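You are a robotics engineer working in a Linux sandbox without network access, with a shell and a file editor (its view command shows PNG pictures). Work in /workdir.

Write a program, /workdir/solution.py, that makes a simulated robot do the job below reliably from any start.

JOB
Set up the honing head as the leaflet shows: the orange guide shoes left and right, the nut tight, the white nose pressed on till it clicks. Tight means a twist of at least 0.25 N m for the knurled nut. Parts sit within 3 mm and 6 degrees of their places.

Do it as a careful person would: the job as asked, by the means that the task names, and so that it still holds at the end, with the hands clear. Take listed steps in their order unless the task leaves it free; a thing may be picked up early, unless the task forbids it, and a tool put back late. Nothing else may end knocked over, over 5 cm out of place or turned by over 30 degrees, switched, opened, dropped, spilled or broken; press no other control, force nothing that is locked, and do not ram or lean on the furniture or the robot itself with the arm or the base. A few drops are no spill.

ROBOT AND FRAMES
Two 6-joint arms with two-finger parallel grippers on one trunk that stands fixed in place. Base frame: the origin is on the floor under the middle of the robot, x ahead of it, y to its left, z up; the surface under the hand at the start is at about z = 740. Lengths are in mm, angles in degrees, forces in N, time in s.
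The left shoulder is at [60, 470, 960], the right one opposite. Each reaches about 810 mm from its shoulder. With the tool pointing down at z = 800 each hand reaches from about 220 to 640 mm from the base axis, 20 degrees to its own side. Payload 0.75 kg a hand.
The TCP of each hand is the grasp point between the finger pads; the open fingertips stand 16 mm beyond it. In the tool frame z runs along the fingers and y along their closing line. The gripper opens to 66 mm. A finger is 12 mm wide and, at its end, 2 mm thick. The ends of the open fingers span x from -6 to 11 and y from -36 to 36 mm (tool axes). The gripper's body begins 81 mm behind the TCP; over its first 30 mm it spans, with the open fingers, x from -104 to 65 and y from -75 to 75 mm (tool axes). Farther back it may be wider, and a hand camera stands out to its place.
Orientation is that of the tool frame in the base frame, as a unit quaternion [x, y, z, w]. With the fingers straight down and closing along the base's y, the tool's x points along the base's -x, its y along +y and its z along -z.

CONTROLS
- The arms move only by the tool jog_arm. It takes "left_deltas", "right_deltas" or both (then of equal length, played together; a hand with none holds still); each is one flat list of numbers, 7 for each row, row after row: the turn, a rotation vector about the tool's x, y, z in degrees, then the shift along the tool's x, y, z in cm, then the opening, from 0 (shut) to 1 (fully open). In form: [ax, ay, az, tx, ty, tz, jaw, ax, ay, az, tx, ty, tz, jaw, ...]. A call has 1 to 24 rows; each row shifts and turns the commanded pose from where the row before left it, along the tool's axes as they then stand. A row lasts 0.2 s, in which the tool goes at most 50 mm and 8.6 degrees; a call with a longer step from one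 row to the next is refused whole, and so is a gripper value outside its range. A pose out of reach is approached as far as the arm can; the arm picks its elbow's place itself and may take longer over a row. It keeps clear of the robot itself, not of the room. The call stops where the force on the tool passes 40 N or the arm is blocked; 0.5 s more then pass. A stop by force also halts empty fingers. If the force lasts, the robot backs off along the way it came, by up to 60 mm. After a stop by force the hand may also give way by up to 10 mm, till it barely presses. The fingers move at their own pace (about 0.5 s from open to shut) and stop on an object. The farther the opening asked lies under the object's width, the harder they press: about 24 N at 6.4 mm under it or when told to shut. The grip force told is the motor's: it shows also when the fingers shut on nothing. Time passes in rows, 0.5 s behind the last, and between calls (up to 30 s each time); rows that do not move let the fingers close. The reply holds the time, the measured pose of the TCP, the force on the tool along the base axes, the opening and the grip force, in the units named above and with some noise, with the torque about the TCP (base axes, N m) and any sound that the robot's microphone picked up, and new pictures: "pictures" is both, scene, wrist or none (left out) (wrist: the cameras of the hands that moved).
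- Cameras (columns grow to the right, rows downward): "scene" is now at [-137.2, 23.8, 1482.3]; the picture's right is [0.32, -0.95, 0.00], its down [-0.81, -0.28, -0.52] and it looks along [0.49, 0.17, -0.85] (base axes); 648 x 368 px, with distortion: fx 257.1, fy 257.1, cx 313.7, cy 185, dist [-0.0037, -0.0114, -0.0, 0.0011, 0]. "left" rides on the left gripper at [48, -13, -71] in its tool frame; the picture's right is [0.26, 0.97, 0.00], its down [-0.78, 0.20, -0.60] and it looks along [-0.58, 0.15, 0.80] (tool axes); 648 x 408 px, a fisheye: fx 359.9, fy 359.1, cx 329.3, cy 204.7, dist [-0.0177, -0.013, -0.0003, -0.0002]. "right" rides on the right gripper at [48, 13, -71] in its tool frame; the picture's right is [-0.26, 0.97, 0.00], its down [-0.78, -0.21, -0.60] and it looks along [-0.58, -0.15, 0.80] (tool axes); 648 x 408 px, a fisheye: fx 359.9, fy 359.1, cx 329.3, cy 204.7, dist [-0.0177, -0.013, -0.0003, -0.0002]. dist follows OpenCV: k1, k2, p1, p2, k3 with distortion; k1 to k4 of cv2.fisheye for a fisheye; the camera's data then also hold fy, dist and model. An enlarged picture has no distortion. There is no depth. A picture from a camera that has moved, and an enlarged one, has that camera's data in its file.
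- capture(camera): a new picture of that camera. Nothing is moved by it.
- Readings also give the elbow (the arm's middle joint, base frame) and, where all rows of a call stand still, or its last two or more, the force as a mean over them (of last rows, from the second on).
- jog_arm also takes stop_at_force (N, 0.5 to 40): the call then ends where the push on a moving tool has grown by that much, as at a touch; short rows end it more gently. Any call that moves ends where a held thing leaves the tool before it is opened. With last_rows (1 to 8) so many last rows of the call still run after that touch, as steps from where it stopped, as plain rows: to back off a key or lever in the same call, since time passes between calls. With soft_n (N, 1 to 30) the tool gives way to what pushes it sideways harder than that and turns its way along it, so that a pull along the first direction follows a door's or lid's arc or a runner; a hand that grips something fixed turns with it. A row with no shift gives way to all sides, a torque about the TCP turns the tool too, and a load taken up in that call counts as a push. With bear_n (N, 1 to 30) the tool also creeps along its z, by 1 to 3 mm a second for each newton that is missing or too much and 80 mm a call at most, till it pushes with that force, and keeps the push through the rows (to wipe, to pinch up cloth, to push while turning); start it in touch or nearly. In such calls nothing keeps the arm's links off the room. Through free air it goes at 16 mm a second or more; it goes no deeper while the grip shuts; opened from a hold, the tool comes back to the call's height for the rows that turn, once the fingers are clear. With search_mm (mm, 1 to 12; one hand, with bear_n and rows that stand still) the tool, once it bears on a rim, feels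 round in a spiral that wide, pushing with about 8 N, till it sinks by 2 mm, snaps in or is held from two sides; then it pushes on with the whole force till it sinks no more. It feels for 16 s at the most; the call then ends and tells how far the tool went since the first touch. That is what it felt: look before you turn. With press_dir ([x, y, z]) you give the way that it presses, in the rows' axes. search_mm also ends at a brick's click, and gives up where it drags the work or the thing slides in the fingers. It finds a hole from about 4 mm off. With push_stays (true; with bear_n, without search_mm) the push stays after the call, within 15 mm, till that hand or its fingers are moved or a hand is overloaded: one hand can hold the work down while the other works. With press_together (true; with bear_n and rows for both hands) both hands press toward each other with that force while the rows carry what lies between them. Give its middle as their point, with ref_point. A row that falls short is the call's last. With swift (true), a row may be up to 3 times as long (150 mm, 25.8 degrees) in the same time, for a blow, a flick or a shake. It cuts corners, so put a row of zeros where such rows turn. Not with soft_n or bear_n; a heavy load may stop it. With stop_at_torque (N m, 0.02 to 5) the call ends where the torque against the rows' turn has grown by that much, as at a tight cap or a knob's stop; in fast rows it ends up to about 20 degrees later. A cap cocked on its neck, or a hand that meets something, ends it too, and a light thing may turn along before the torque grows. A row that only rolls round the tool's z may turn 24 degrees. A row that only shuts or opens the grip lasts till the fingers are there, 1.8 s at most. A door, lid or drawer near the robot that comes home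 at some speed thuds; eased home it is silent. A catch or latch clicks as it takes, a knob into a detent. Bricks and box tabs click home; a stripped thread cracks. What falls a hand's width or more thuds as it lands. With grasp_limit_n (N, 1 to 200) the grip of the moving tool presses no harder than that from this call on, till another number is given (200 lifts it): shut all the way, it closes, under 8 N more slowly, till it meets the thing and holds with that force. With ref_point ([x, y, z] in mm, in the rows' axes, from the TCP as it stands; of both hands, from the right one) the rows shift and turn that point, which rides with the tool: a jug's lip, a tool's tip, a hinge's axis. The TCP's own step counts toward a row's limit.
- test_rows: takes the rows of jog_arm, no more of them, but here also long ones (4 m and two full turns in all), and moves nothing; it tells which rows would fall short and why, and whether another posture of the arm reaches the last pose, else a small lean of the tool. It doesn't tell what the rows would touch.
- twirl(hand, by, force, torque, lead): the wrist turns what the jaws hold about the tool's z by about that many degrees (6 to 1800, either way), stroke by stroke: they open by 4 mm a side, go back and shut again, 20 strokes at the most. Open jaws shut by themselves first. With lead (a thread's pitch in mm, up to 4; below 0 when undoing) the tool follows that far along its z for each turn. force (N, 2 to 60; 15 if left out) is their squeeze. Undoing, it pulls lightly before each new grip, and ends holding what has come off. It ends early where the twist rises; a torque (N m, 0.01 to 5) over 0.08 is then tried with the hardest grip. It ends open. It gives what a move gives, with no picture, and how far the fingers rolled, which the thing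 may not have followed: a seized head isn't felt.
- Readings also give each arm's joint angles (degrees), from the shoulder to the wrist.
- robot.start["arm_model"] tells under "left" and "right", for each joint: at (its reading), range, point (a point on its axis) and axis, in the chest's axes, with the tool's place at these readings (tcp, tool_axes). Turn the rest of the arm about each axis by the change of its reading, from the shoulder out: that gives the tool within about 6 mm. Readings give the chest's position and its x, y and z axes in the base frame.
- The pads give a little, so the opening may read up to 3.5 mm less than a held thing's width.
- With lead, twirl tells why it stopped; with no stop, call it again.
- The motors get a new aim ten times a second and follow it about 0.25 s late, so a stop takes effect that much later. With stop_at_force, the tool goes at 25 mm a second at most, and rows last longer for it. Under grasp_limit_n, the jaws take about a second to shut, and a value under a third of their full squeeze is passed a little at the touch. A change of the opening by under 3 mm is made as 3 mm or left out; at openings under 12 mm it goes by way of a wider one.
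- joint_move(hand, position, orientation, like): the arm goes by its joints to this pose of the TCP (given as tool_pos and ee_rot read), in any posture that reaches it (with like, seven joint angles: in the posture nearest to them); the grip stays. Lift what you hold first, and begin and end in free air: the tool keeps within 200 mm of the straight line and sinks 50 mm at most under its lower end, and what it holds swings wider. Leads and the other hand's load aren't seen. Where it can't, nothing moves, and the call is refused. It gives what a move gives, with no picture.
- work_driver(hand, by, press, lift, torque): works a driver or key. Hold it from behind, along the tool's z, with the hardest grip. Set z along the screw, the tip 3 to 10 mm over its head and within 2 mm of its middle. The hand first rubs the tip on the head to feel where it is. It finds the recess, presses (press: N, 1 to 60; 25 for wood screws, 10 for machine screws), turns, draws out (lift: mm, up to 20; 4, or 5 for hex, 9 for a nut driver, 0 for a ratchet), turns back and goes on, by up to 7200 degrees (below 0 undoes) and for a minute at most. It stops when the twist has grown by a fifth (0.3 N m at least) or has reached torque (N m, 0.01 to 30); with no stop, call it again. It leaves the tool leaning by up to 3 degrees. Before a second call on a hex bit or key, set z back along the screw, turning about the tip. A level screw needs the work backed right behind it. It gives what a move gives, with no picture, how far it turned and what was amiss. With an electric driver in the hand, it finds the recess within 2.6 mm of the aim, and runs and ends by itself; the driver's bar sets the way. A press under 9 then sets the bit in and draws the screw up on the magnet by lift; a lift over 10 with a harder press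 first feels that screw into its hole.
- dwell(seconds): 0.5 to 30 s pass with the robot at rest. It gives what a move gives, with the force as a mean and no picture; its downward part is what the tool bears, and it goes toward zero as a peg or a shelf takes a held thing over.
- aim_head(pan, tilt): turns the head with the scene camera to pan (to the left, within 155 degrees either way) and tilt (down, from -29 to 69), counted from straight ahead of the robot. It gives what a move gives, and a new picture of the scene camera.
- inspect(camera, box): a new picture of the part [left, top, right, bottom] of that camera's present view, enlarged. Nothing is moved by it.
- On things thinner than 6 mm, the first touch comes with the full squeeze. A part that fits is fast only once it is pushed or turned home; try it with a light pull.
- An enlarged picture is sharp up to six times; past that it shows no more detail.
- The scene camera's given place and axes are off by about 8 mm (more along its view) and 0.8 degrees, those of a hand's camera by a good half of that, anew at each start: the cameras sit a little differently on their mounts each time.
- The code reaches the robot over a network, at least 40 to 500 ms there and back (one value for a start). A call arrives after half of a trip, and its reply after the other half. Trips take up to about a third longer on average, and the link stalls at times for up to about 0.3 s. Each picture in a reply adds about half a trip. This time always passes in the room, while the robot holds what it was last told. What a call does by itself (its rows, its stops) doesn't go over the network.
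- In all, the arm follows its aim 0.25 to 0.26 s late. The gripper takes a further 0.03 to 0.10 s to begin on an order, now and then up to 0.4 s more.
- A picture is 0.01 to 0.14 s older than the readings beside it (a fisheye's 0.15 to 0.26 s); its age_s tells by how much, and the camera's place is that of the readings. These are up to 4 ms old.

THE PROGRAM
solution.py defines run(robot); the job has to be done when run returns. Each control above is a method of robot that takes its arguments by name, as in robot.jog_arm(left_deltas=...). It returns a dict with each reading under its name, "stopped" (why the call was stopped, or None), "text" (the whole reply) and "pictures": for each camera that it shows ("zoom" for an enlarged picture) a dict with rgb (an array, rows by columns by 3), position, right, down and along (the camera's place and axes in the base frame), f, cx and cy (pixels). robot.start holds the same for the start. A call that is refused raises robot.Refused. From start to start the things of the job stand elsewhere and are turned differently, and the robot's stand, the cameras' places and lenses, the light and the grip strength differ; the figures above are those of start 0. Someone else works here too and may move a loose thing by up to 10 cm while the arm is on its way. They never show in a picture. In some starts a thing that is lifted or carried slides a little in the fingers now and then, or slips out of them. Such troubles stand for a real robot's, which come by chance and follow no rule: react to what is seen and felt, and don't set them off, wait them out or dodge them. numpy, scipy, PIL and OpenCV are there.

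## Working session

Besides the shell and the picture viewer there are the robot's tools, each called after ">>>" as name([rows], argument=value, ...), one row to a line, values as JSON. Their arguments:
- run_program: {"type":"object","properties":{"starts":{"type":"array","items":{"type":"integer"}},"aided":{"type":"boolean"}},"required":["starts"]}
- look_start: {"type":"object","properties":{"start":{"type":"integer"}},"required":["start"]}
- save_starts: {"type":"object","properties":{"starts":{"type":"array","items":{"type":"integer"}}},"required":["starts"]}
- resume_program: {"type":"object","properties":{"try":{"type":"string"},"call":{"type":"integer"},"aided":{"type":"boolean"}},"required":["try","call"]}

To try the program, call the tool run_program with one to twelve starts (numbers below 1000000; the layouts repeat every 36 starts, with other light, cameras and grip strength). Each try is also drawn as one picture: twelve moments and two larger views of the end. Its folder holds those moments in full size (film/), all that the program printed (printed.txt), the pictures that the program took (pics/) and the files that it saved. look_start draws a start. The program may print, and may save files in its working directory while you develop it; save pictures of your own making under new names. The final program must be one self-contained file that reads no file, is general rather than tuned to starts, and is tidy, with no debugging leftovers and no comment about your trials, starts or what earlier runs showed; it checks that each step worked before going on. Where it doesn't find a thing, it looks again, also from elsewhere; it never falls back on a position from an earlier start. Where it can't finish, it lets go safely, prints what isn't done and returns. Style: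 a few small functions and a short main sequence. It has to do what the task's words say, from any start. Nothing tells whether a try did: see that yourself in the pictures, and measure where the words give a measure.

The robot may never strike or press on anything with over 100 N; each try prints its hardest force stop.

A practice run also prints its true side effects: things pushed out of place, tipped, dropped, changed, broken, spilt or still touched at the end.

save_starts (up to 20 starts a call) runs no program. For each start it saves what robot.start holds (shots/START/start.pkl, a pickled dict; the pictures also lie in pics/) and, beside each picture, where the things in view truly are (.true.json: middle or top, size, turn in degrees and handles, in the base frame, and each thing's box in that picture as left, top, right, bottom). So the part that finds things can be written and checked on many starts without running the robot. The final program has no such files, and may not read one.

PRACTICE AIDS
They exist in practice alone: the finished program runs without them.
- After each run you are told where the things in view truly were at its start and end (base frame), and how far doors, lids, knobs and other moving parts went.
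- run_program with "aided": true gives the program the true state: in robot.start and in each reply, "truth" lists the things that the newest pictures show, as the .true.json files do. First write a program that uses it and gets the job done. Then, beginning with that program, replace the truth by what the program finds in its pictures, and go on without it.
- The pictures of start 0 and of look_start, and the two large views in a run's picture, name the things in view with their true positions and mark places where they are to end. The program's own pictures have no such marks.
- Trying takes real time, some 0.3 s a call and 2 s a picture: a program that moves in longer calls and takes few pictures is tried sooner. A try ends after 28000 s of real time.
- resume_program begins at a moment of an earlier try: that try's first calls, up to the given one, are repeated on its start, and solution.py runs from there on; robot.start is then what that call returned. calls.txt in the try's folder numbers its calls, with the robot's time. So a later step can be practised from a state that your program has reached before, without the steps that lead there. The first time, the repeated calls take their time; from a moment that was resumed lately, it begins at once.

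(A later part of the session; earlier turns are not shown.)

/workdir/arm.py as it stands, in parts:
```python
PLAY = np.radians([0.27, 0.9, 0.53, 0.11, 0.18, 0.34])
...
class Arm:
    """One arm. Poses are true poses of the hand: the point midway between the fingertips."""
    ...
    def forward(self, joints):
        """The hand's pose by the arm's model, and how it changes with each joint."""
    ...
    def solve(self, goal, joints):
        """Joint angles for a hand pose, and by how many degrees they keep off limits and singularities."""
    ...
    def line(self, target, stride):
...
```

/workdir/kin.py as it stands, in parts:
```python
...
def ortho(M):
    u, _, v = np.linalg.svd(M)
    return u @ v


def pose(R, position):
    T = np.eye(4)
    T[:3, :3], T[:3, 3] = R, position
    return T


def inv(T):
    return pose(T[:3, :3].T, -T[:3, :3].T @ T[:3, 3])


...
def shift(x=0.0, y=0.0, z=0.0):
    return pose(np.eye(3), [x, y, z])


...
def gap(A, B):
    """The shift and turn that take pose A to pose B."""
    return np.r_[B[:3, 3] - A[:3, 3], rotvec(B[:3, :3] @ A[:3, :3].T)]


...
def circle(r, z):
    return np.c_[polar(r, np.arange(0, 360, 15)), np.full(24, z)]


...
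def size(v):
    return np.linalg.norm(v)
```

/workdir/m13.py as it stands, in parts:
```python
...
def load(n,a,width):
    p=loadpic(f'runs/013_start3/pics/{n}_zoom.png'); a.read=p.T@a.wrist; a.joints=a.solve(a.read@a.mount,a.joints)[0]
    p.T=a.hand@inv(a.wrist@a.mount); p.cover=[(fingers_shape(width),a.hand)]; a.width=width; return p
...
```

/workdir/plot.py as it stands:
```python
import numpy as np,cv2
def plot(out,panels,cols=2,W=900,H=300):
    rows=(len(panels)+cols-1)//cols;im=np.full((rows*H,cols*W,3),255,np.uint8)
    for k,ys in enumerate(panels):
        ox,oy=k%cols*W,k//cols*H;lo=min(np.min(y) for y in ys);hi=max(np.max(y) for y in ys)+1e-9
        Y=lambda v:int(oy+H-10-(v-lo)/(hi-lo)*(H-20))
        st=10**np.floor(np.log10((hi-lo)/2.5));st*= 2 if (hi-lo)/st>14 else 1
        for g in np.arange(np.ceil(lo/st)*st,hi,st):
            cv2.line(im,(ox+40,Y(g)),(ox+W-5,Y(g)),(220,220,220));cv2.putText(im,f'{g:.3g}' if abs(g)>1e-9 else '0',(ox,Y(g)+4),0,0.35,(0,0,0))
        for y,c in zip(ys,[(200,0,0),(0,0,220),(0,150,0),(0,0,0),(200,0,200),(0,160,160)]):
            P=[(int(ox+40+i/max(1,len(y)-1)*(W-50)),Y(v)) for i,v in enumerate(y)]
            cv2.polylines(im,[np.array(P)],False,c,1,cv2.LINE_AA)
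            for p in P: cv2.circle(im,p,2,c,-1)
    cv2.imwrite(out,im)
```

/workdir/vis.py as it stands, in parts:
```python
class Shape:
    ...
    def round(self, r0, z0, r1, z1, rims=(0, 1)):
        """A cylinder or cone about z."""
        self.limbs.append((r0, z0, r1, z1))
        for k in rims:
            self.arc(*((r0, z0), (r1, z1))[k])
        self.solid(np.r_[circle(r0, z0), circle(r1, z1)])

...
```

>>> run_program(starts=[0,5,11])

```text
start 0: the program ran to its end; ended at 252 s after 179 calls; force stops 0; side effects: none; picture: runs/016_start0/film.png
truly, at the start (base frame, mm): lower keeper ring middle [451.0, 143.0, 745.0], turned -109.0 degrees; honing stone middle [580.0, -88.0, 774.0], turned -180.0 degrees; honing stone middle [580.0, -132.0, 774.0], turned -180.0 degrees; honing stone middle [580.0, -177.0, 774.0], turned -180.0 degrees; honing stone middle [580.0, -223.0, 774.0], turned -180.0 degrees; guide shoe middle [580.0, -268.0, 774.0], turned -180.0 degrees; guide shoe middle [580.0, -312.0, 774.0], turned -180.0 degrees; return spring middle [620.0, 262.0, 767.0], turned -90.0 degrees; feed cone middle [620.0, 218.0, 775.0], turned -90.0 degrees; upper keeper ring middle [488.0, 294.0, 745.0], turned -80.0 degrees; knurled nut middle [513.0, -113.0, 746.0], turned -67.0 degrees; pilot nose middle [461.0, -196.0, 753.0], turned -75.0 degrees
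truly, at the end (base frame, mm): lower keeper ring middle [451.0, 143.0, 745.0], turned -109.0 degrees; honing stone middle [580.0, -88.0, 774.0], turned -180.0 degrees; honing stone middle [580.0, -132.0, 774.0], turned -180.0 degrees; honing stone middle [580.0, -177.0, 774.0], turned -180.0 degrees; honing stone middle [580.0, -223.0, 774.0], turned -180.0 degrees; guide shoe middle [580.0, -268.0, 774.0], turned -180.0 degrees; return spring middle [620.0, 262.0, 767.0], turned -90.0 degrees; feed cone middle [620.0, 218.0, 775.0], turned -90.0 degrees; upper keeper ring middle [488.0, 294.0, 745.0], turned -80.0 degrees; knurled nut middle [513.0, -113.0, 746.0], turned -67.0 degrees; pilot nose middle [461.0, -196.0, 753.0], turned -75.0 degrees; leaflet middle [751.0, -232.0, 873.0], turned -88.0 degrees
 -0.7  0.2]
creep  [-0.5  0.5 -0.4 -0.7 -0.6  0.2]
creep  [ 1.2 -0.4  0.6 -0.7 -0.7  0.2]
  settle l True calls 7 #49 miss [-0.04  0.26 -0.94] [-1.  -1.   0.2] q [27. 31. 86. -5. 40. 10.]
  settle l True calls 7 #56 miss [ 0.03  0.27 -0.24] [-0.9 -0.9  0.1] q [27. 31. 86. -5. 39. 10.]
  settle l True calls 7 #63 miss [ 0.05 -0.24 -0.75] [-0.8 -0.8  0.1] q [27. 30. 87. -5. 39. 10.]
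  settle l False calls 8 #71 miss [ 1.08 -0.66  1.36] [-0.9 -0.9  0.1] q [27. 31. 87. -5. 39. 10.]
travel [-3.6 -2.1  0.9 -0.1  0.2 -0.4]
move   [-1.1 -0.3 -0.9  0.1  0.   0.1]
creep  [ 0.3  0.6 -0.3  0.  -0.   0.3]
creep  [-0.4 -0.5  1.4 -0.2 -0.1  0.6]
creep  [ 0.4 -0.4  0.6 -0.4 -0.2  0.6]
creep  [ 0.4  0.   0.  -0.3 -0.1  0.6]
creep  [ 0.2 -0.1  0.7 -0.4 -0.2  0.6]
  settle l False calls 8 #94 miss [-0.94  0.92 -1.16] [-0.5 -0.4  0.6] q [60. 43. 73.  0. 40. -1.]
  settle l True calls 7 #101 miss [0.11 0.12 0.45] [-0.9 -0.4  0.7] q [60. 43. 74.  0. 40. -1.]
  settle l False calls 8 #109 miss [0.89 0.4  0.15] [-1.  -0.5  0.7] q [60. 42. 74.  0. 40. -1.]
  settle l False calls 8 #117 miss [0.31 0.14 0.45] [-0.8 -0.3  0.7] q [60. 43. 74.  0. 40. -1.]
travel [-0.9  0.3  1.1  0.3  0.1  0.2]
move   [-0.5  0.2 -0.1  0.   0.1  0. ]
creep  [-0.2  0.6 -0.8  0.1 -0.  -0.1]
creep  [ 0.1 -0.2 -0.2 -0.1  0.1  0.6]
creep  [ 0.2 -0.4  0.9 -0.  -0.   0.6]
creep  [-0.1 -0.  -0.6 -0.1 -0.   0.4]
creep  [-0.1 -0.1 -0.2 -0.1 -0.   0.4]
  settle r True calls 1 #134 miss [ 0.03 -0.03 -0.09] [-0.2  0.1  0.4] q [ 32.  38.  77. -19.  46.  44.]
  settle r False calls 8 #142 miss [-0.24 -0.35 -1.16] [ 0.4 -0.6  0.7] q [ 33.  38.  76. -18.  47.  44.]
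  settle r True calls 1 #143 miss [-0.1   0.19  0.44] [ 0.3 -0.6  0.5] q [ 33.  38.  76. -18.  47.  44.]
  settle r True calls 1 #144 miss [0.01 0.23 0.15] [ 0.5 -0.9  0.8] q [ 33.  38.  76. -18.  47.  44.]
travel [-2.9  0.2  4.5  0.2 -0.3  0.1]
move   [ 0.6 -0.7 -1.1  0.1  0.   0.1]
creep  [-0.2  0.7  0.7  0.4 -0.2  0. ]
creep  [-0.3 -0.8 -0.5  0.1  0.   0.1]
creep  [-0.1  0.   0.3  0.5 -0.1  0.1]
creep  [ 0.2 -0.4 -1.2  0.3 -0.   0.2]
creep  [ 1.   0.2  1.6  0.2  0.1 -0. ]
  settle r False calls 8 #167 miss [0.76 1.2  1.65] [ 0.9 -0.6 -0.1] q [55. 29. 99. -5. 28.  9.]
  settle r True calls 3 #170 miss [ 0.   -0.11  0.24] [ 0.6 -0.3 -0.1] q [55. 29. 99. -5. 28.  9.]
  settle r True calls 2 #172 miss [ 0.1  -0.22  0.26] [ 1.2 -0.8  0.1] q [56. 29. 99. -5. 29.  9.]
  settle r True calls 1 #173 miss [0.03 0.01 0.25] [ 0.8 -0.4  0.1] q [56. 29. 99. -5. 28.  9.]

start 5: the program ran to its end; ended at 268 s after 202 calls; force stops 0; side effects: none; picture: runs/016_start5/film.png
truly, at the start (base frame, mm): lower keeper ring middle [363.0, 111.0, 745.0], turned -87.0 degrees; honing stone middle [580.0, -88.0, 774.0], turned -180.0 degrees; honing stone middle [580.0, -132.0, 774.0], turned -180.0 degrees; honing stone middle [580.0, -177.0, 774.0], turned -180.0 degrees; honing stone middle [580.0, -223.0, 774.0], turned -180.0 degrees; guide shoe middle [580.0, -268.0, 774.0], turned -180.0 degrees; guide shoe middle [580.0, -312.0, 774.0], turned -180.0 degrees; return spring middle [620.0, 262.0, 767.0], turned -90.0 degrees; feed cone middle [620.0, 218.0, 775.0], turned -90.0 degrees; upper keeper ring middle [523.0, 334.0, 745.0], turned -93.0 degrees; knurled nut middle [394.0, 22.0, 746.0], turned -96.0 degrees; pilot nose middle [530.0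, -252.0, 753.0], turned -60.0 degrees; leaflet middle [746.0, -118.0, 873.0], turned -78.0 degrees
truly, at the end (base frame, mm): lower keeper ring middle [363.0, 111.0, 745.0], turned -87.0 degrees; honing stone middle [580.0, -88.0, 774.0], turned -180.0 degrees; honing stone middle [580.0, -132.0, 774.0], turned -180.0 degrees; honing stone middle [580.0, -177.0, 774.0], turned -180.0 degrees; honing stone middle [580.0, -223.0, 774.0], turned -180.0 degrees; guide shoe middle [580.0, -268.0, 774.0], turned -180.0 degrees; return spring middle [620.0, 262.0, 767.0], turned -90.0 degrees; feed cone middle [620.0, 218.0, 775.0], turned -90.0 degrees; upper keeper ring middle [523.0, 334.0, 745.0], turned -93.0 degrees; knurled nut middle [394.0, 22.0, 746.0], turned -96.0 degrees; pilot nose middle [530.0, -252.0, 753.0], turned -60.0 degrees; leaflet middle [746.0, -118.0, 873.0], turned -78.0 degrees
ep  [-0.2  0.2 -0.6 -0.4 -0.4 -0.3]
creep  [-0.1  0.5  1.3 -0.5 -0.5 -0.3]
  settle l True calls 4 #56 miss [-0.06 -0.06 -0.14] [-0.7 -1.  -0.3] q [27. 31. 86. -5. 40. 10.]
  settle l True calls 7 #63 miss [0.1  0.09 0.15] [-0.7 -0.9 -0.4] q [27. 31. 86. -5. 39. 10.]
  settle l True calls 4 #67 miss [-0.16 -0.13  0.25] [-0.4 -0.8 -0.1] q [27. 30. 87. -5. 39. 10.]
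  settle l False calls 8 #75 miss [-0.54 -0.41 -0.15] [-0.6 -0.9 -0.4] q [27. 31. 87. -5. 39. 10.]
travel [-0.8  0.1  4.4 -0.  -0.1 -0.3]
move   [-0.9  0.2 -4.8  0.   0.  -0.3]
creep  [-0.3 -0.1  1.3 -0.   0.1  0.1]
creep  [-0.  -0.9  0.1 -0.1  0.   0.3]
creep  [-1.2  1.4 -2.2 -0.6 -0.2  0.3]
creep  [-0.6  0.   0.2 -0.5 -0.2  0.3]
creep  [ 0.2 -0.2  0.6 -0.7 -0.2  0.1]
  settle l False calls 8 #98 miss [ 0.55 -2.11  1.86] [-1.3 -0.4  0.4] q [60. 43. 74. -0. 40. -0.]
  settle l False calls 8 #106 miss [-0.66 -0.45  0.25] [-1.1 -0.2  0.3] q [60. 43. 73. -0. 40. -0.]
  settle l True calls 4 #110 miss [-0.17 -0.24  0.75] [-1.1 -0.3  0.5] q [60. 43. 74. -0. 40. -0.]
  settle l True calls 3 #113 miss [-0.14 -0.24 -0.15] [-1.  -0.2  0.3] q [60. 43. 73. -0. 40. -0.]
travel [-0.4  2.6 -0.3 -0.1 -0.   0.1]
move   [ 0.7 -2.2 -1.3  0.2  0.1  0.2]
creep  [-0.5 -0.   1.8  0.6 -0.4  0. ]
creep  [ 0.4  0.4  0.7  0.6 -0.5 -0.1]
creep  [-0.2  0.1 -0.2  0.4 -0.2 -0.3]
creep  [ 0.4  0.1  0.8  0.2  0.1 -0.5]
creep  [ 0.4  0.6 -0.1  0.3 -0.  -0.4]
  settle r False calls 8 #137 miss [-0.6   0.28 -0.17] [ 0.6 -0.5  0. ] q [ 32.  38.  76. -18.  47.  43.]
  settle r True calls 6 #143 miss [-0.1  -0.19 -0.26] [ 0.8 -0.8 -0.3] q [ 32.  38.  76. -18.  47.  42.]
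  settle r False calls 8 #151 miss [-0.63 -0.94 -0.67] [ 0.7 -0.5  0.1] q [ 33.  38.  76. -19.  47.  43.]
  settle r True calls 4 #155 miss [-0.09  0.09  0.54] [ 0.9 -0.9 -0.2] q [ 33.  38.  76. -18.  47.  42.]
travel [-5.7  0.9  3.3  0.1 -0.   0.5]
move   [-0.1 -0.7  0.3  0.3 -0.   0. ]
creep  [ 0.3 -0.5  0.4  0.5 -0.2  0.1]
creep  [ 1.4 -0.3  1.4  0.7 -0.3 -0. ]
creep  [ 1.2 -1.7  0.2  0.2 -0.2 -0.2]
creep  [-1.7  0.5 -0.3  0.2 -0.  -0.2]
creep  [-0.2  0.6  0.4  0.6 -0.3 -0.1]
  settle r False calls 8 #178 miss [ 0.87 -0.83 -1.04] [ 1.1 -0.7  0. ] q [56. 29. 99. -5. 29.  9.]
  settle r True calls 7 #185 miss [-0.   -0.19 -0.94] [ 1.  -0.6 -0. ] q [55. 29. 99. -5. 29.  9.]
  settle r True calls 6 #191 miss [-0.28 -0.07  0.34] [ 0.7 -0.4 -0.2] q [55. 29. 99. -5. 28.  9.]
  settle r True calls 5 #196 miss [-0.13  0.21  0.63] [ 0.5 -0.2 -0.2] q [55. 29. 99. -5. 28.  9.]

start 11: the program ran to its end; ended at 224 s after 180 calls; force stops 0; side effects: none; picture: runs/016_start11/film.png
truly, at the start (base frame, mm): lower keeper ring middle [485.0, 198.0, 745.0], turned -91.0 degrees; honing stone middle [580.0, -88.0, 774.0], turned -180.0 degrees; honing stone middle [580.0, -132.0, 774.0], turned -180.0 degrees; honing stone middle [580.0, -177.0, 774.0], turned -180.0 degrees; honing stone middle [580.0, -223.0, 774.0], turned -180.0 degrees; guide shoe middle [580.0, -268.0, 774.0], turned -180.0 degrees; guide shoe middle [580.0, -312.0, 774.0], turned -180.0 degrees; return spring middle [620.0, 262.0, 767.0], turned -90.0 degrees; feed cone middle [620.0, 218.0, 775.0], turned -90.0 degrees; upper keeper ring middle [459.0, 284.0, 745.0], turned -60.0 degrees; knurled nut middle [441.0, 21.0, 746.0], turned -54.0 degrees; pilot nose middle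 [434.0, -117.0, 753.0], turned -100.0 degrees
truly, at the end (base frame, mm): lower keeper ring middle [485.0, 198.0, 745.0], turned -91.0 degrees; honing stone middle [580.0, -88.0, 774.0], turned -180.0 degrees; honing stone middle [580.0, -132.0, 774.0], turned -180.0 degrees; honing stone middle [580.0, -177.0, 774.0], turned -180.0 degrees; honing stone middle [580.0, -223.0, 774.0], turned -180.0 degrees; guide shoe middle [580.0, -268.0, 774.0], turned -180.0 degrees; guide shoe middle [580.0, -312.0, 774.0], turned -180.0 degrees; return spring middle [620.0, 262.0, 767.0], turned -90.0 degrees; feed cone middle [620.0, 218.0, 775.0], turned -90.0 degrees; upper keeper ring middle [459.0, 284.0, 745.0], turned -60.0 degrees; knurled nut middle [441.0, 21.0, 746.0], turned -54.0 degrees; pilot nose middle [434.0, -117.0, 753.0], turned -100.0 degrees; leaflet middle [751.0, -227.0, 873.0], turned -99.0 degrees
creep  [ 0.1 -0.8  1.2 -0.2 -0.7 -0.7]
creep  [ 0.   0.8  0.3 -0.1 -0.4 -0.8]
  settle l True calls 3 #60 miss [ 0.22 -0.    0.25] [-0.4 -0.9 -0.7] q [27. 31. 86. -5. 39. 11.]
  settle l False calls 8 #68 miss [-0.44  0.12 -0.45] [-0.3 -1.1 -0.5] q [27. 31. 86. -4. 39. 10.]
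  settle l True calls 1 #69 miss [-0.03  0.21  0.17] [-0.6 -1.6 -0.6] q [27. 31. 86. -5. 40. 10.]
  settle l True calls 3 #72 miss [-0.02  0.23  0.05] [-0.1 -1.  -0.5] q [27. 31. 86. -4. 39. 10.]
travel [-4.  -0.6  1.8  0.   0.1 -0.6]
move   [ 0.1 -0.6 -1.  -0.2  0.1 -0.2]
creep  [ 0.2 -0.8  2.  -0.5 -0.2 -0.1]
creep  [-0.7  1.3 -2.7 -0.8 -0.3  0.1]
creep  [ 0.5 -0.6  0.8 -0.4 -0.2  0.2]
creep  [ 0.4  0.   0.4 -0.4 -0.1  0.2]
creep  [ 0.3 -0.2 -0.3 -0.4 -0.1  0.2]
  settle l True calls 1 #88 miss [-0.04 -0.06  0.63] [-0.4 -0.1  0.3] q [60. 42. 74.  0. 39. -0.]
  settle l True calls 3 #91 miss [ 0.   -0.    0.15] [-1.  -0.4  0.3] q [60. 42. 74.  0. 40. -0.]
  settle l True calls 5 #96 miss [ 0.08  0.17 -0.24] [-1.1 -0.5  0.3] q [60. 42. 73.  0. 40. -1.]
  settle l True calls 6 #102 miss [-0.18  0.2  -0.45] [-0.9 -0.4  0.4] q [60. 43. 73.  0. 40. -0.]
travel [-2.5 -1.3  0.4  0.2  0.2 -0.1]
move   [ 0.6 -0.1  0.2 -0.1  0.2 -0.1]
creep  [ 0.1 -0.   0.7 -0.1  0.1 -0.2]
creep  [ 0.3  0.3  0.3 -0.1  0.1 -0.1]
creep  [-0.1 -0.1  1.  -0.2  0.1 -0. ]
creep  [ 0.   0.  -0.7 -0.2  0.1 -0. ]
creep  [-0.1 -0.1 -0.1 -0.2  0.1 -0. ]
  settle r True calls 2 #121 miss [ 0.07 -0.   -0.97] [-0.1 -0.4  0.7] q [ 32.  38.  76. -18.  46.  43.]
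  settle r True calls 1 #122 miss [-0.27  0.08 -0.25] [ 0.2 -0.9  0.6] q [ 32.  38.  76. -18.  47.  43.]
  settle r True calls 3 #125 miss [ 0.14 -0.25 -0.56] [ 0.2 -0.8  0.6] q [ 33.  38.  76. -18.  47.  43.]
  settle r False calls 8 #133 miss [ 1.24 -1.26  0.25] [ 0.3 -1.   0.4] q [ 33.  38.  76. -18.  47.  43.]
travel [-3.2  0.6  5.8  0.5 -0.2  0.2]
move   [-0.5  0.5 -0.4  0.2 -0.2  0.2]
creep  [-0.1 -0.7  1.2 -0.  -0.2  0.2]
creep  [ 0.6  0.  -1.   0.1 -0.1  0.1]
creep  [-2.3 -4.2 -3.1  0.5 -0.4  0.2]
creep  [ 1.   0.4  0.9  0.9 -0.8 -0.3]
creep  [-0.2  0.3 -0.7  0.3 -0.1 -0.3]
  settle r False calls 8 #156 miss [-1.22 -0.36 -0.95] [ 0.7 -0.7 -0.4] q [55. 29. 99. -4. 29.  8.]
  settle r False calls 8 #164 miss [-0.75  0.56 -0.44] [ 0.9 -0.8 -0.3] q [55. 29. 99. -4. 28.  8.]
  settle r True calls 2 #166 miss [-0.17 -0.1  -0.93] [ 1.2 -0.9 -0. ] q [55. 29. 99. -5. 29.  9.]
  settle r False calls 8 #174 miss [0.67 1.44 1.26] [ 0.9 -0.9 -0.2] q [55. 29. 99. -4. 28.  8.]
```

```bash
cd /workdir && cat > i5.py <<'EOF'
exec(open('dev.py').read()); exec(open('arm.py').read())
from plot import plot
def groups(run,start):
    log=pickle.load(open(f'runs/{run}_start{start}/log.pkl','rb')); st=pickle.load(open(f'shots/{start}/start.pkl','rb'))
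    class R: start=st
    arms={s:Arm(R,s) for s in ('left','right')}
    out=[];cur=None
    for e in log:
        A=arms[e['side']];A.mount=np.eye(4); g=gap(e['c0'],e['c'])
        if size(g[3:])>1e-6 or e['n']>1:
            cur=dict(side=e['side'],A=A,t=[],p=[e['read'][:3,3]],q=[e['q']],F=[e['F']],R=[e['read']]);out.append(cur)
        elif cur is not None:
            cur['t'].append(g[:3]);cur['p'].append(e['read'][:3,3]);cur['q'].append(e['q']);cur['F'].append(e['F']);cur['R'].append(e['read'])
    out=[c for c in out if len(c['t'])>8]
    for c in out:
        A=c['A'];q=np.array(c['q']);p=np.array(c['p'])
        off=np.mean([pp-A.forward(qq)[0][:3,3] for pp,qq in zip(p,q)],0)
        Q=[]
        for pp,qq in zip(p,q):
            T,J=A.forward(qq);Q.append(qq+np.degrees(np.linalg.pinv(J[:3])@(pp-off-T[:3,3])))
        c['Q']=np.array(Q);C=[c['Q'][0]];T=A.forward(C[0])[0]
        for t in c['t']:
            T=shift(*t)@T;x=C[-1]
            for _ in range(4):
                X,J=A.forward(x);x=x+np.degrees(np.linalg.solve(J,gap(X,T)))
            C.append(x)
        c['C']=np.array(C);c['J']=A.forward(c['Q'][0])[1]*np.pi/180;c['start']=start
        del c['A']
    return out
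G=sum([groups('016',s) for s in (0,5,11)],[])
pickle.dump(G,open('v/G.pkl','wb'))
P=[]
for c in (G[2],G[4],G[14]):
    for j in (0,1,2,4): P.append([c['C'][:-6,j]-c['C'][0,j]+np.sign(c['Q'][1,j]-c['Q'][0,j])*np.degrees(PLAY[j]),c['Q'][:-6,j]-c['Q'][0,j]])
plot('v/a.png',P,4,480,330)
EOF
python3 i5.py
```

```text
(no output)
```

View /workdir/v/a.png

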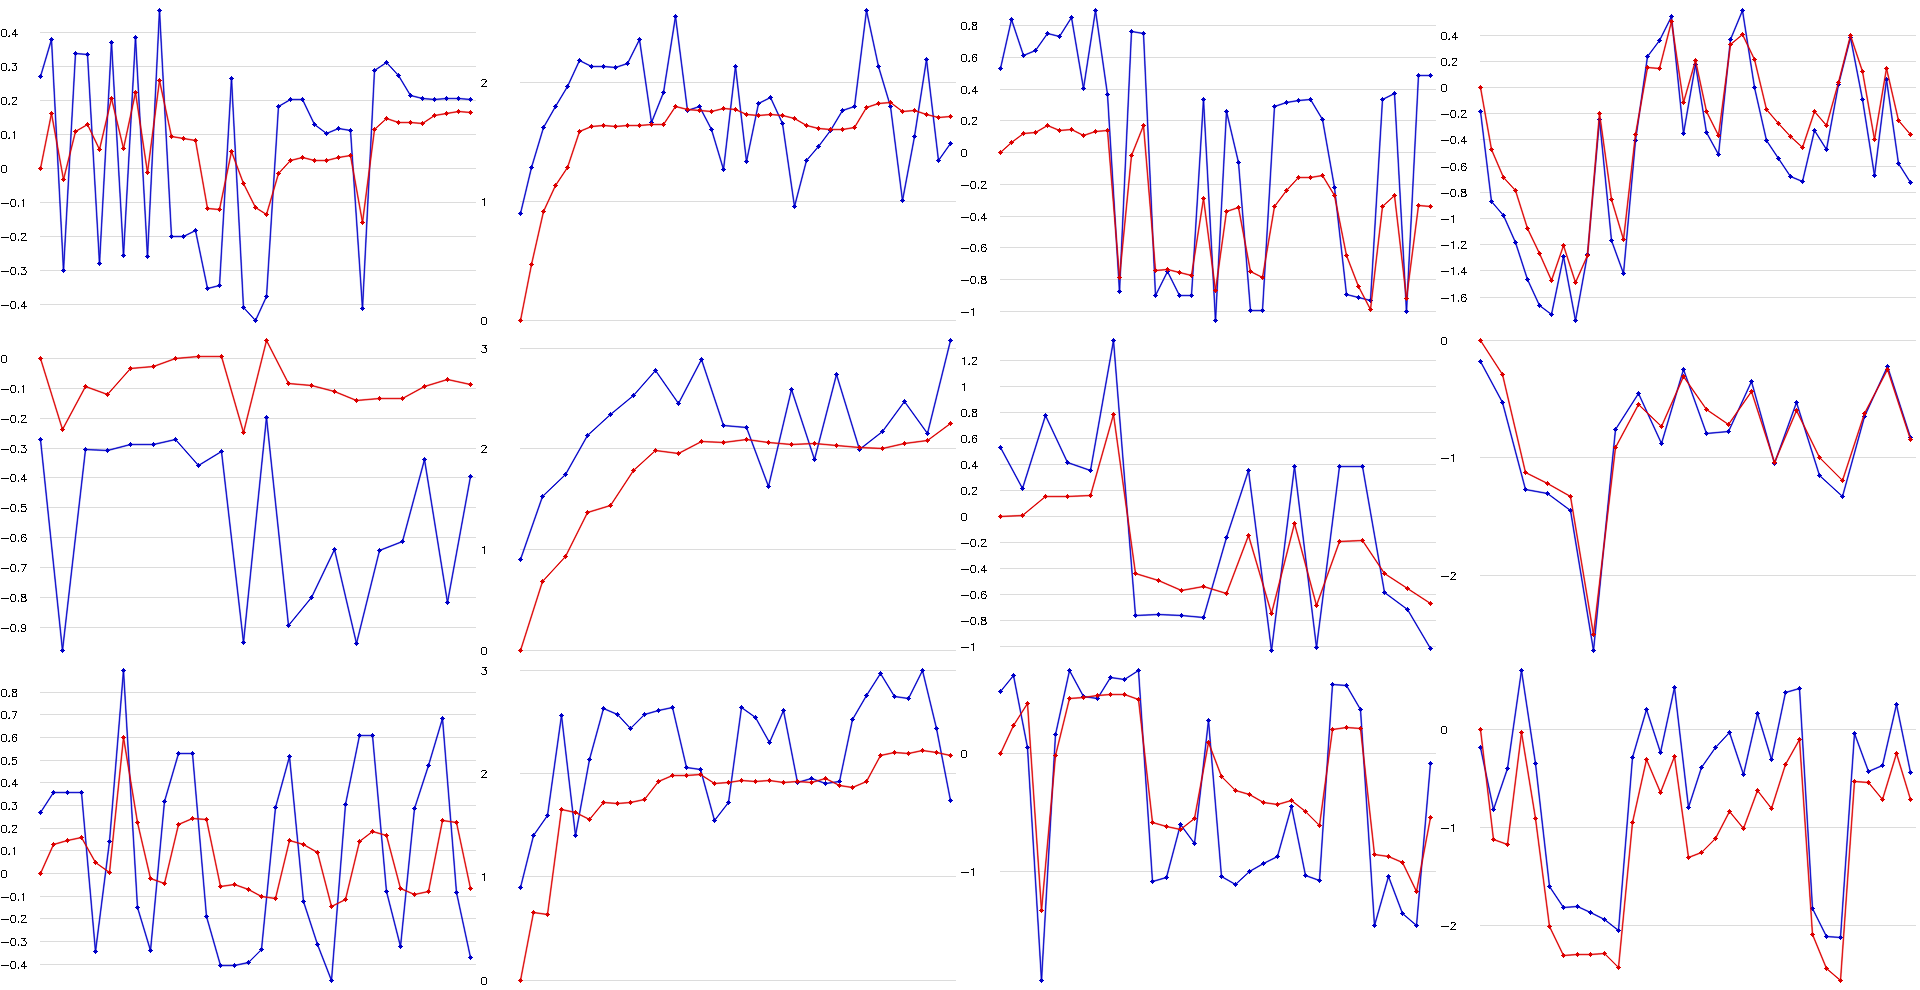

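```bash
cd /workdir && cat > i6.py <<'EOF'
import pickle,numpy as np,cv2
from scipy.optimize import least_squares
np.set_printoptions(precision=2,suppress=True,linewidth=200)
G=pickle.load(open('v/G.pkl','rb'))
im=np.full((900,1500,3),255,np.uint8)
def g(l,b,a,c): return a*(l-np.clip(l,-b,b))+c*np.clip(l,-b,b)
for j in range(6):
    out=[]
    for k,c in enumerate(G):
        l=c['C'][1:,j]-c['Q'][:-1,j];dq=np.diff(c['Q'][:,j]);b0=[.22,.8,.5,.1,.15,.3][j]
        r=least_squares(lambda p:g(l-p[0],p[1],0.97,0.08)-dq,[np.mean(l-dq),b0],loss='soft_l1',f_scale=0.05);out.append((r.x[1],r.fun.std()))
        sc=[0.8,2,1.6,0.8,1,1][j]
        for a,b in zip(l-r.x[0],dq):
            if abs(a)<sc and abs(b)<sc*0.8: cv2.circle(im,(int(j%3*500+250+a/sc*240),int(j//3*450+225-b/sc*240)),2,[(255,0,0),(0,0,255),(0,150,0)][k//5],-1)
    cv2.line(im,(j%3*500,j//3*450+225),(j%3*500+490,j//3*450+225),(150,150,150))
    print(j,np.array(out).T[0].reshape(3,5).tolist().__repr__()[:0],np.array(out).T[0],np.array(out).T[1].mean())
cv2.imwrite('v/a.png',im)
EOF
python3 i6.py
```

```text
0  [0.25 0.26 0.26 0.3  0.28 0.31 0.41 0.34 0.36 0.33 0.27 0.24 0.25 0.39 0.4 ] 0.059835860756062766
1  [0.87 0.78 0.79 0.83 0.74 1.   0.93 0.93 1.07 0.92 0.99 0.82 0.82 0.81 0.72] 0.06778901776554916
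2  [0.43 0.46 0.47 0.42 0.44 0.88 0.59 0.56 0.5  0.64 0.56 0.53 0.44 0.55 0.47] 0.16698275105670923
3  [0.09 0.09 0.1  0.15 0.11 0.08 0.14 0.18 0.12 0.1  0.11 0.08 0.1  0.13 0.13] 0.06235790373873397
4  [0.14 0.12 0.14 0.08 0.09 0.18 0.13 0.09 0.12 0.24 0.12 0.11 0.12 0.1  0.11] 0.1311123368416886
5  [0.36 0.35 0.35 0.35 0.32 0.32 0.32 0.34 0.37 0.3  0.31 0.25 0.29 0.36 0.37] 0.08259072321048841
```

View /workdir/v/a.png

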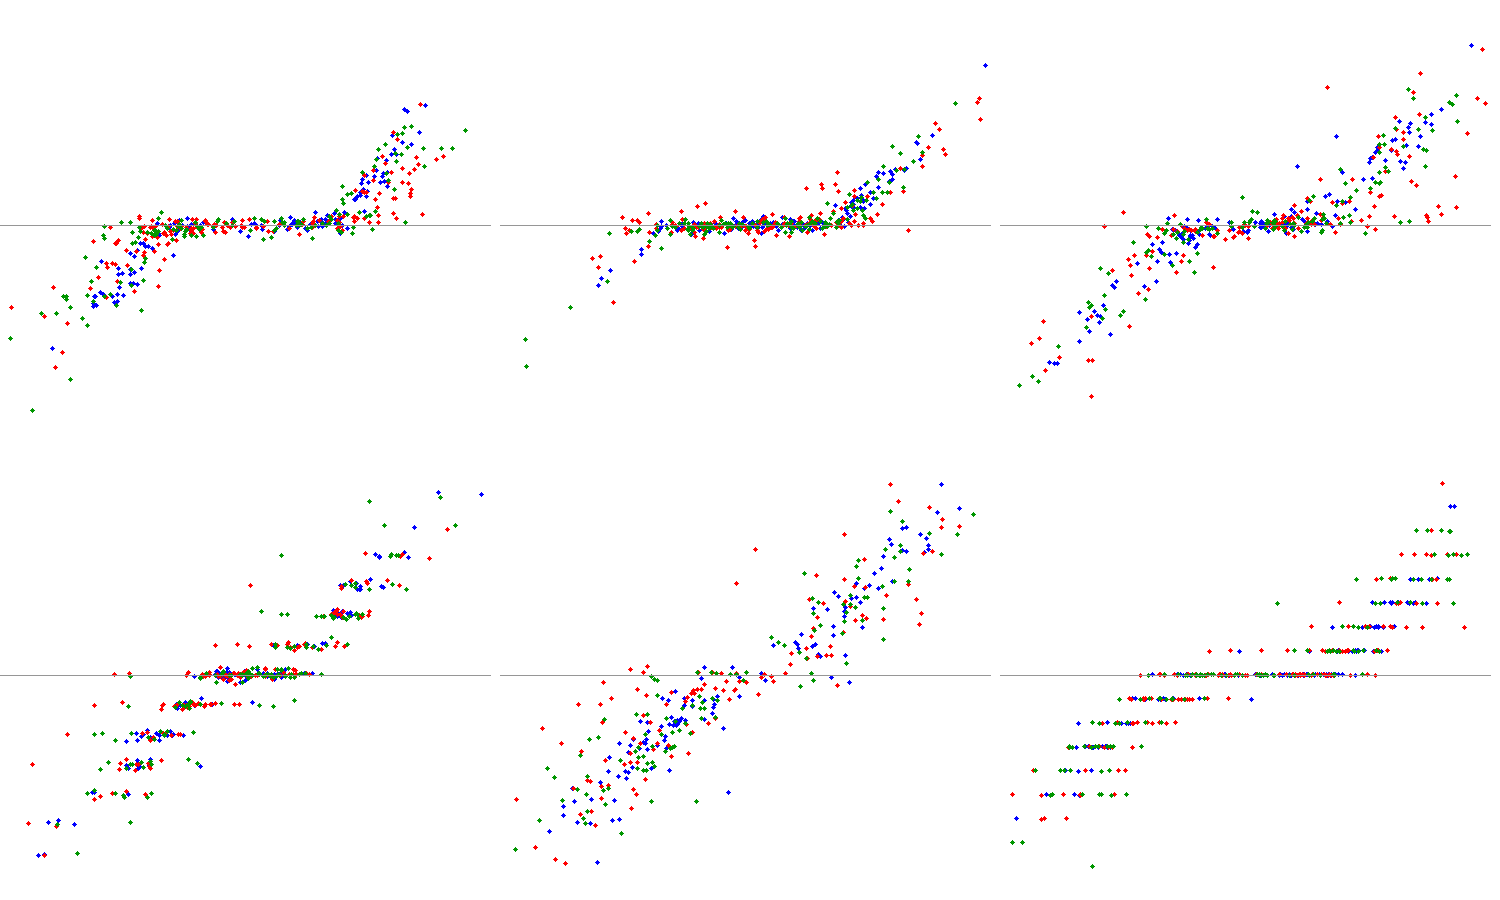

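```bash
cd /workdir && python3 - <<'EOF'
s=open('i5.py').read()
s=s.replace("cur['t'].append(g[:3]);","cur.setdefault('row',[]).append(g[:3]@e['c0'][:3,:3]);cur.setdefault('Rc',[]).append(e['c0'][:3,:3]);cur['t'].append(g[:3]);")
s=s.replace("        for t in c['t']:\n            T=shift(*t)@T;","        Rc=ortho(np.mean(c['Rc'],0));T=pose(Rc,T[:3,3]);c['row']=[np.zeros(3)]+c['row'];C=[C[0]]\n        for t in c['row']:\n            T=shift(*Rc@t)@T;")
s=s.replace("c['C']=np.array(C);","c['C']=np.array(C[1:]);")
s=s.replace("R=[e['read']]);","R=[e['read']],e0=e);").replace("    out=[c for c in out if len(c['t'])>8]","    out=[c for c in out if len(c['t'])>8]\n    for c in out: c['s0']=next(e['s0'] for e in log if e['r0'] is c['R'][0] or np.array_equal(e['r0'],c['R'][0]))/PLAY")
open('i5.py','w').write(s[:s.index("P=[]")])
EOF
python3 i5.py; python3 i6.py; cat > i7.py <<'EOF'
import pickle,numpy as np
from scipy.optimize import minimize
np.set_printoptions(precision=2,suppress=True,linewidth=200)
G=pickle.load(open('v/G.pkl','rb'))
B=np.array([.27,.85,.48,.11,.13,.34])
def run(p,detail=False):
    thr,gain,gs,soft,push=p; E=[];last=None
    for c in G:
        if (c['start'],c['side'])!=last: band=B.copy();last=(c['start'],c['side'])
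        s=c['s0']*band;side=np.sign(s);e=[]
        for dc,dq in list(zip(np.diff(c['C'],axis=0),np.diff(c['Q'],axis=0)))[:-6]:
            lag=s+dc;pred=lag-np.clip(lag,-band,band)+soft*band*np.clip(lag/band,-1,1)**3
            e.append(c['J'][:3]@(pred-dq))
            lag=lag-dq;d=np.sign(lag)
            moved=dq*d>thr*np.array([.05,.08,.13,.15,.15,.15])
            over=np.where(moved,np.abs(lag)-band,np.maximum(np.abs(lag)-band,0)*push)
            rev=d!=side
            nb=np.clip(band+gain*over/2*rev,0.5*B,1.6*B)
            s=lag-d*np.where(rev,nb-band+gs*(over-2*(nb-band)),gs*over)
            band=nb;side=np.where(moved,d,side)
        E.append(np.array(e))
    A=np.vstack(E)
    if detail:
        for e in E: print(np.sqrt((e**2).mean(0)),end=' ')
        print('\nmedian xy',np.median(np.linalg.norm(A[:,:2],axis=1)),np.percentile(np.linalg.norm(A[:,:2],axis=1),90),'z',np.median(abs(A[:,2])),np.percentile(abs(A[:,2]),90))
    return np.mean(np.minimum(np.linalg.norm(A*[1,1,.5],axis=1),2))
print(run([1,0,1,0,1],True),run([1,0.7,1,0,1],True))
r=minimize(run,[1,.7,.8,.05,1],method='Powell',options=dict(maxfev=400));print(r.x,r.fun);run(r.x,True)
EOF
python3 i7.py
```

```text
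0  [0.25 0.26 0.25 0.3  0.27 0.31 0.41 0.34 0.35 0.32 0.27 0.24 0.25 0.39 0.4 ] 0.06072966442794632
1  [0.87 0.77 0.79 0.8  0.73 0.86 0.93 0.93 1.06 0.86 0.96 0.81 0.82 0.79 0.71] 0.06834949647533826
2  [0.45 0.48 0.49 0.44 0.46 0.6  0.63 0.6  0.51 0.67 0.56 0.54 0.45 0.57 0.48] 0.15420937643971616
3  [0.08 0.07 0.08 0.13 0.08 0.09 0.11 0.28 0.11 0.06 0.11 0.08 0.07 0.11 0.1 ] 0.06870942256020904
4  [0.16 0.12 0.15 0.09 0.09 0.09 0.13 0.09 0.12 0.24 0.11 0.11 0.12 0.11 0.11] 0.12595666606541123
5  [0.36 0.32 0.32 0.32 0.28 0.33 0.3  0.32 0.32 0.28 0.31 0.23 0.27 0.33 0.34] 0.0868073939492849
[0.56 0.67 1.07] [0.59 0.42 0.97] [0.51 0.56 0.74] [0.49 0.29 0.68] [0.39 0.56 0.78] [0.75 0.65 2.23] [0.51 0.69 0.99] [0.49 0.91 1.23] [0.77 0.56 1.05] [0.7  0.86 1.1 ] [0.51 0.59 1.31] [0.48 0.5  0.69] [0.58 0.67 1.07] [0.82 0.72 1.35] [0.85 0.91 0.87] 
median xy 0.6042273434244283 1.4411125568139647 z 0.46663162115601414 1.8689844692981206
[0.53 0.6  1.11] [0.65 0.41 1.04] [0.46 0.45 0.77] [0.47 0.34 0.63] [0.42 0.43 0.65] [0.62 0.67 1.86] [0.56 0.83 1.08] [0.74 1.02 1.56] [0.77 0.6  1.04] [0.68 0.8  1.03] [0.57 0.54 1.16] [0.7  0.46 0.77] [0.47 0.73 1.11] [0.81 0.41 1.52] [0.48 0.68 0.87] 
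median xy 0.5696504189787444 1.39039492900045 z 0.4440651245556535 1.883148419051988
0.8413582993470918 0.8137707840613411
[1.77 0.14 0.67 0.02 1.07] 0.7218036932850064
[0.43 0.55 1.01] [0.48 0.31 0.63] [0.41 0.42 0.71] [0.42 0.27 0.61] [0.3  0.38 0.54] [0.56 0.59 1.87] [0.53 0.69 1.03] [0.64 0.86 1.32] [0.77 0.67 0.98] [0.59 0.71 0.88] [0.46 0.45 1.01] [0.44 0.39 0.72] [0.38 0.55 0.88] [0.73 0.65 0.63] [0.45 0.6  0.68] 
median xy 0.5139993160166739 1.1739013095765927 z 0.3932207282383517 1.5545422393555839
```

```bash
cd /workdir && cat > i8.py <<'EOF'
exec(open('dev.py').read())
from scipy.optimize import least_squares
G=pickle.load(open('v/G.pkl','rb'));rng=np.random.default_rng(0)
B=np.array([.27,.85,.48,.1,.12,.32])
def cost(c,W,ph,grid,band,ret=False):
    # W: n x 3 orientation errors, ph: n x 3
    Rc=ortho(np.mean(c['Rc'],0));P=np.cumsum(np.array(c['row'])@Rc.T,0)[:-6]
    Pn=P[None]+np.cross(W[:,None],P[None])+ph[:,None]
    if grid: Pn=np.round(Pn/grid)*grid
    dC=(Pn-P[None])@np.linalg.inv(c['J'])[:,:3].T
    C=c['C'][None,:-6]+dC;Q=c['Q'][:-6];dq=np.diff(Q,axis=0)
    l=C[:,1:]-Q[None,:-1]
    mv=np.abs(dq)>np.array([.05,.08,.13,.15,.15,.15])*1.5
    cen=((l-dq-np.sign(dq)*band)*mv).sum(1,keepdims=True)/np.maximum(mv.sum(0),1)
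    l=l-cen;pred=l-np.clip(l,-band,band)
    e=(pred-dq)/np.array([.05,.06,.12,.08,.1,.08])
    return np.sqrt(np.minimum(e**2,9).mean((1,2))),e
for k,c in enumerate(G):
    out=[]
    for grid in (0,0.5,0.8,1,1.25):
        n=6000;W=rng.normal(size=(n,3))*0.015;ph=rng.random((n,3))*grid;band=B.copy()
        for it in range(4):
            s,e=cost(c,W,ph,grid,band);i=np.argsort(s)[:30];W0,p0=W[i[:1]],ph[i[:1]]
            for j in range(6):
                band[j]=min([band[j]*f for f in (.8,.9,1,1.1,1.25)],key=lambda b:cost(c,W0,p0,grid,np.where(np.arange(6)==j,b,band))[0][0])
            W=np.repeat(W[i],60,0)+rng.normal(size=(1800,3))*0.004;ph=np.repeat(ph[i],60,0)+rng.normal(size=(1800,3))*0.06;W[0],ph[0]=W0,p0
        out.append(cost(c,W0,p0,grid,band)[0][0])
    print(k,len(c['row']),np.array(out))
EOF
python3 i8.py
```

```text
0 29 [0.83 0.8  0.81 0.73 0.83]
1 41 [0.6  0.54 0.53 0.59 0.64]
2 43 [0.53 0.51 0.53 0.54 0.51]
3 23 [0.51 0.45 0.46 0.52 0.65]
4 26 [0.67 0.57 0.54 0.59 0.68]
5 39 [1.25 1.19 1.14 1.15 1.18]
6 35 [1.03 0.98 0.97 0.97 0.93]
7 35 [0.96 0.93 0.93 0.99 0.94]
8 38 [0.74 0.68 0.7  0.7  0.67]
9 38 [1.2  1.17 1.14 1.14 1.08]
10 44 [0.88 0.83 0.82 0.83 0.84]
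11 27 [0.92 0.9  0.9  0.94 0.91]
12 27 [0.84 0.77 0.81 0.76 0.81]
13 26 [0.86 0.74 0.79 0.75 0.8 ]
14 38 [1.17 1.11 1.1  1.1  1.03]
```

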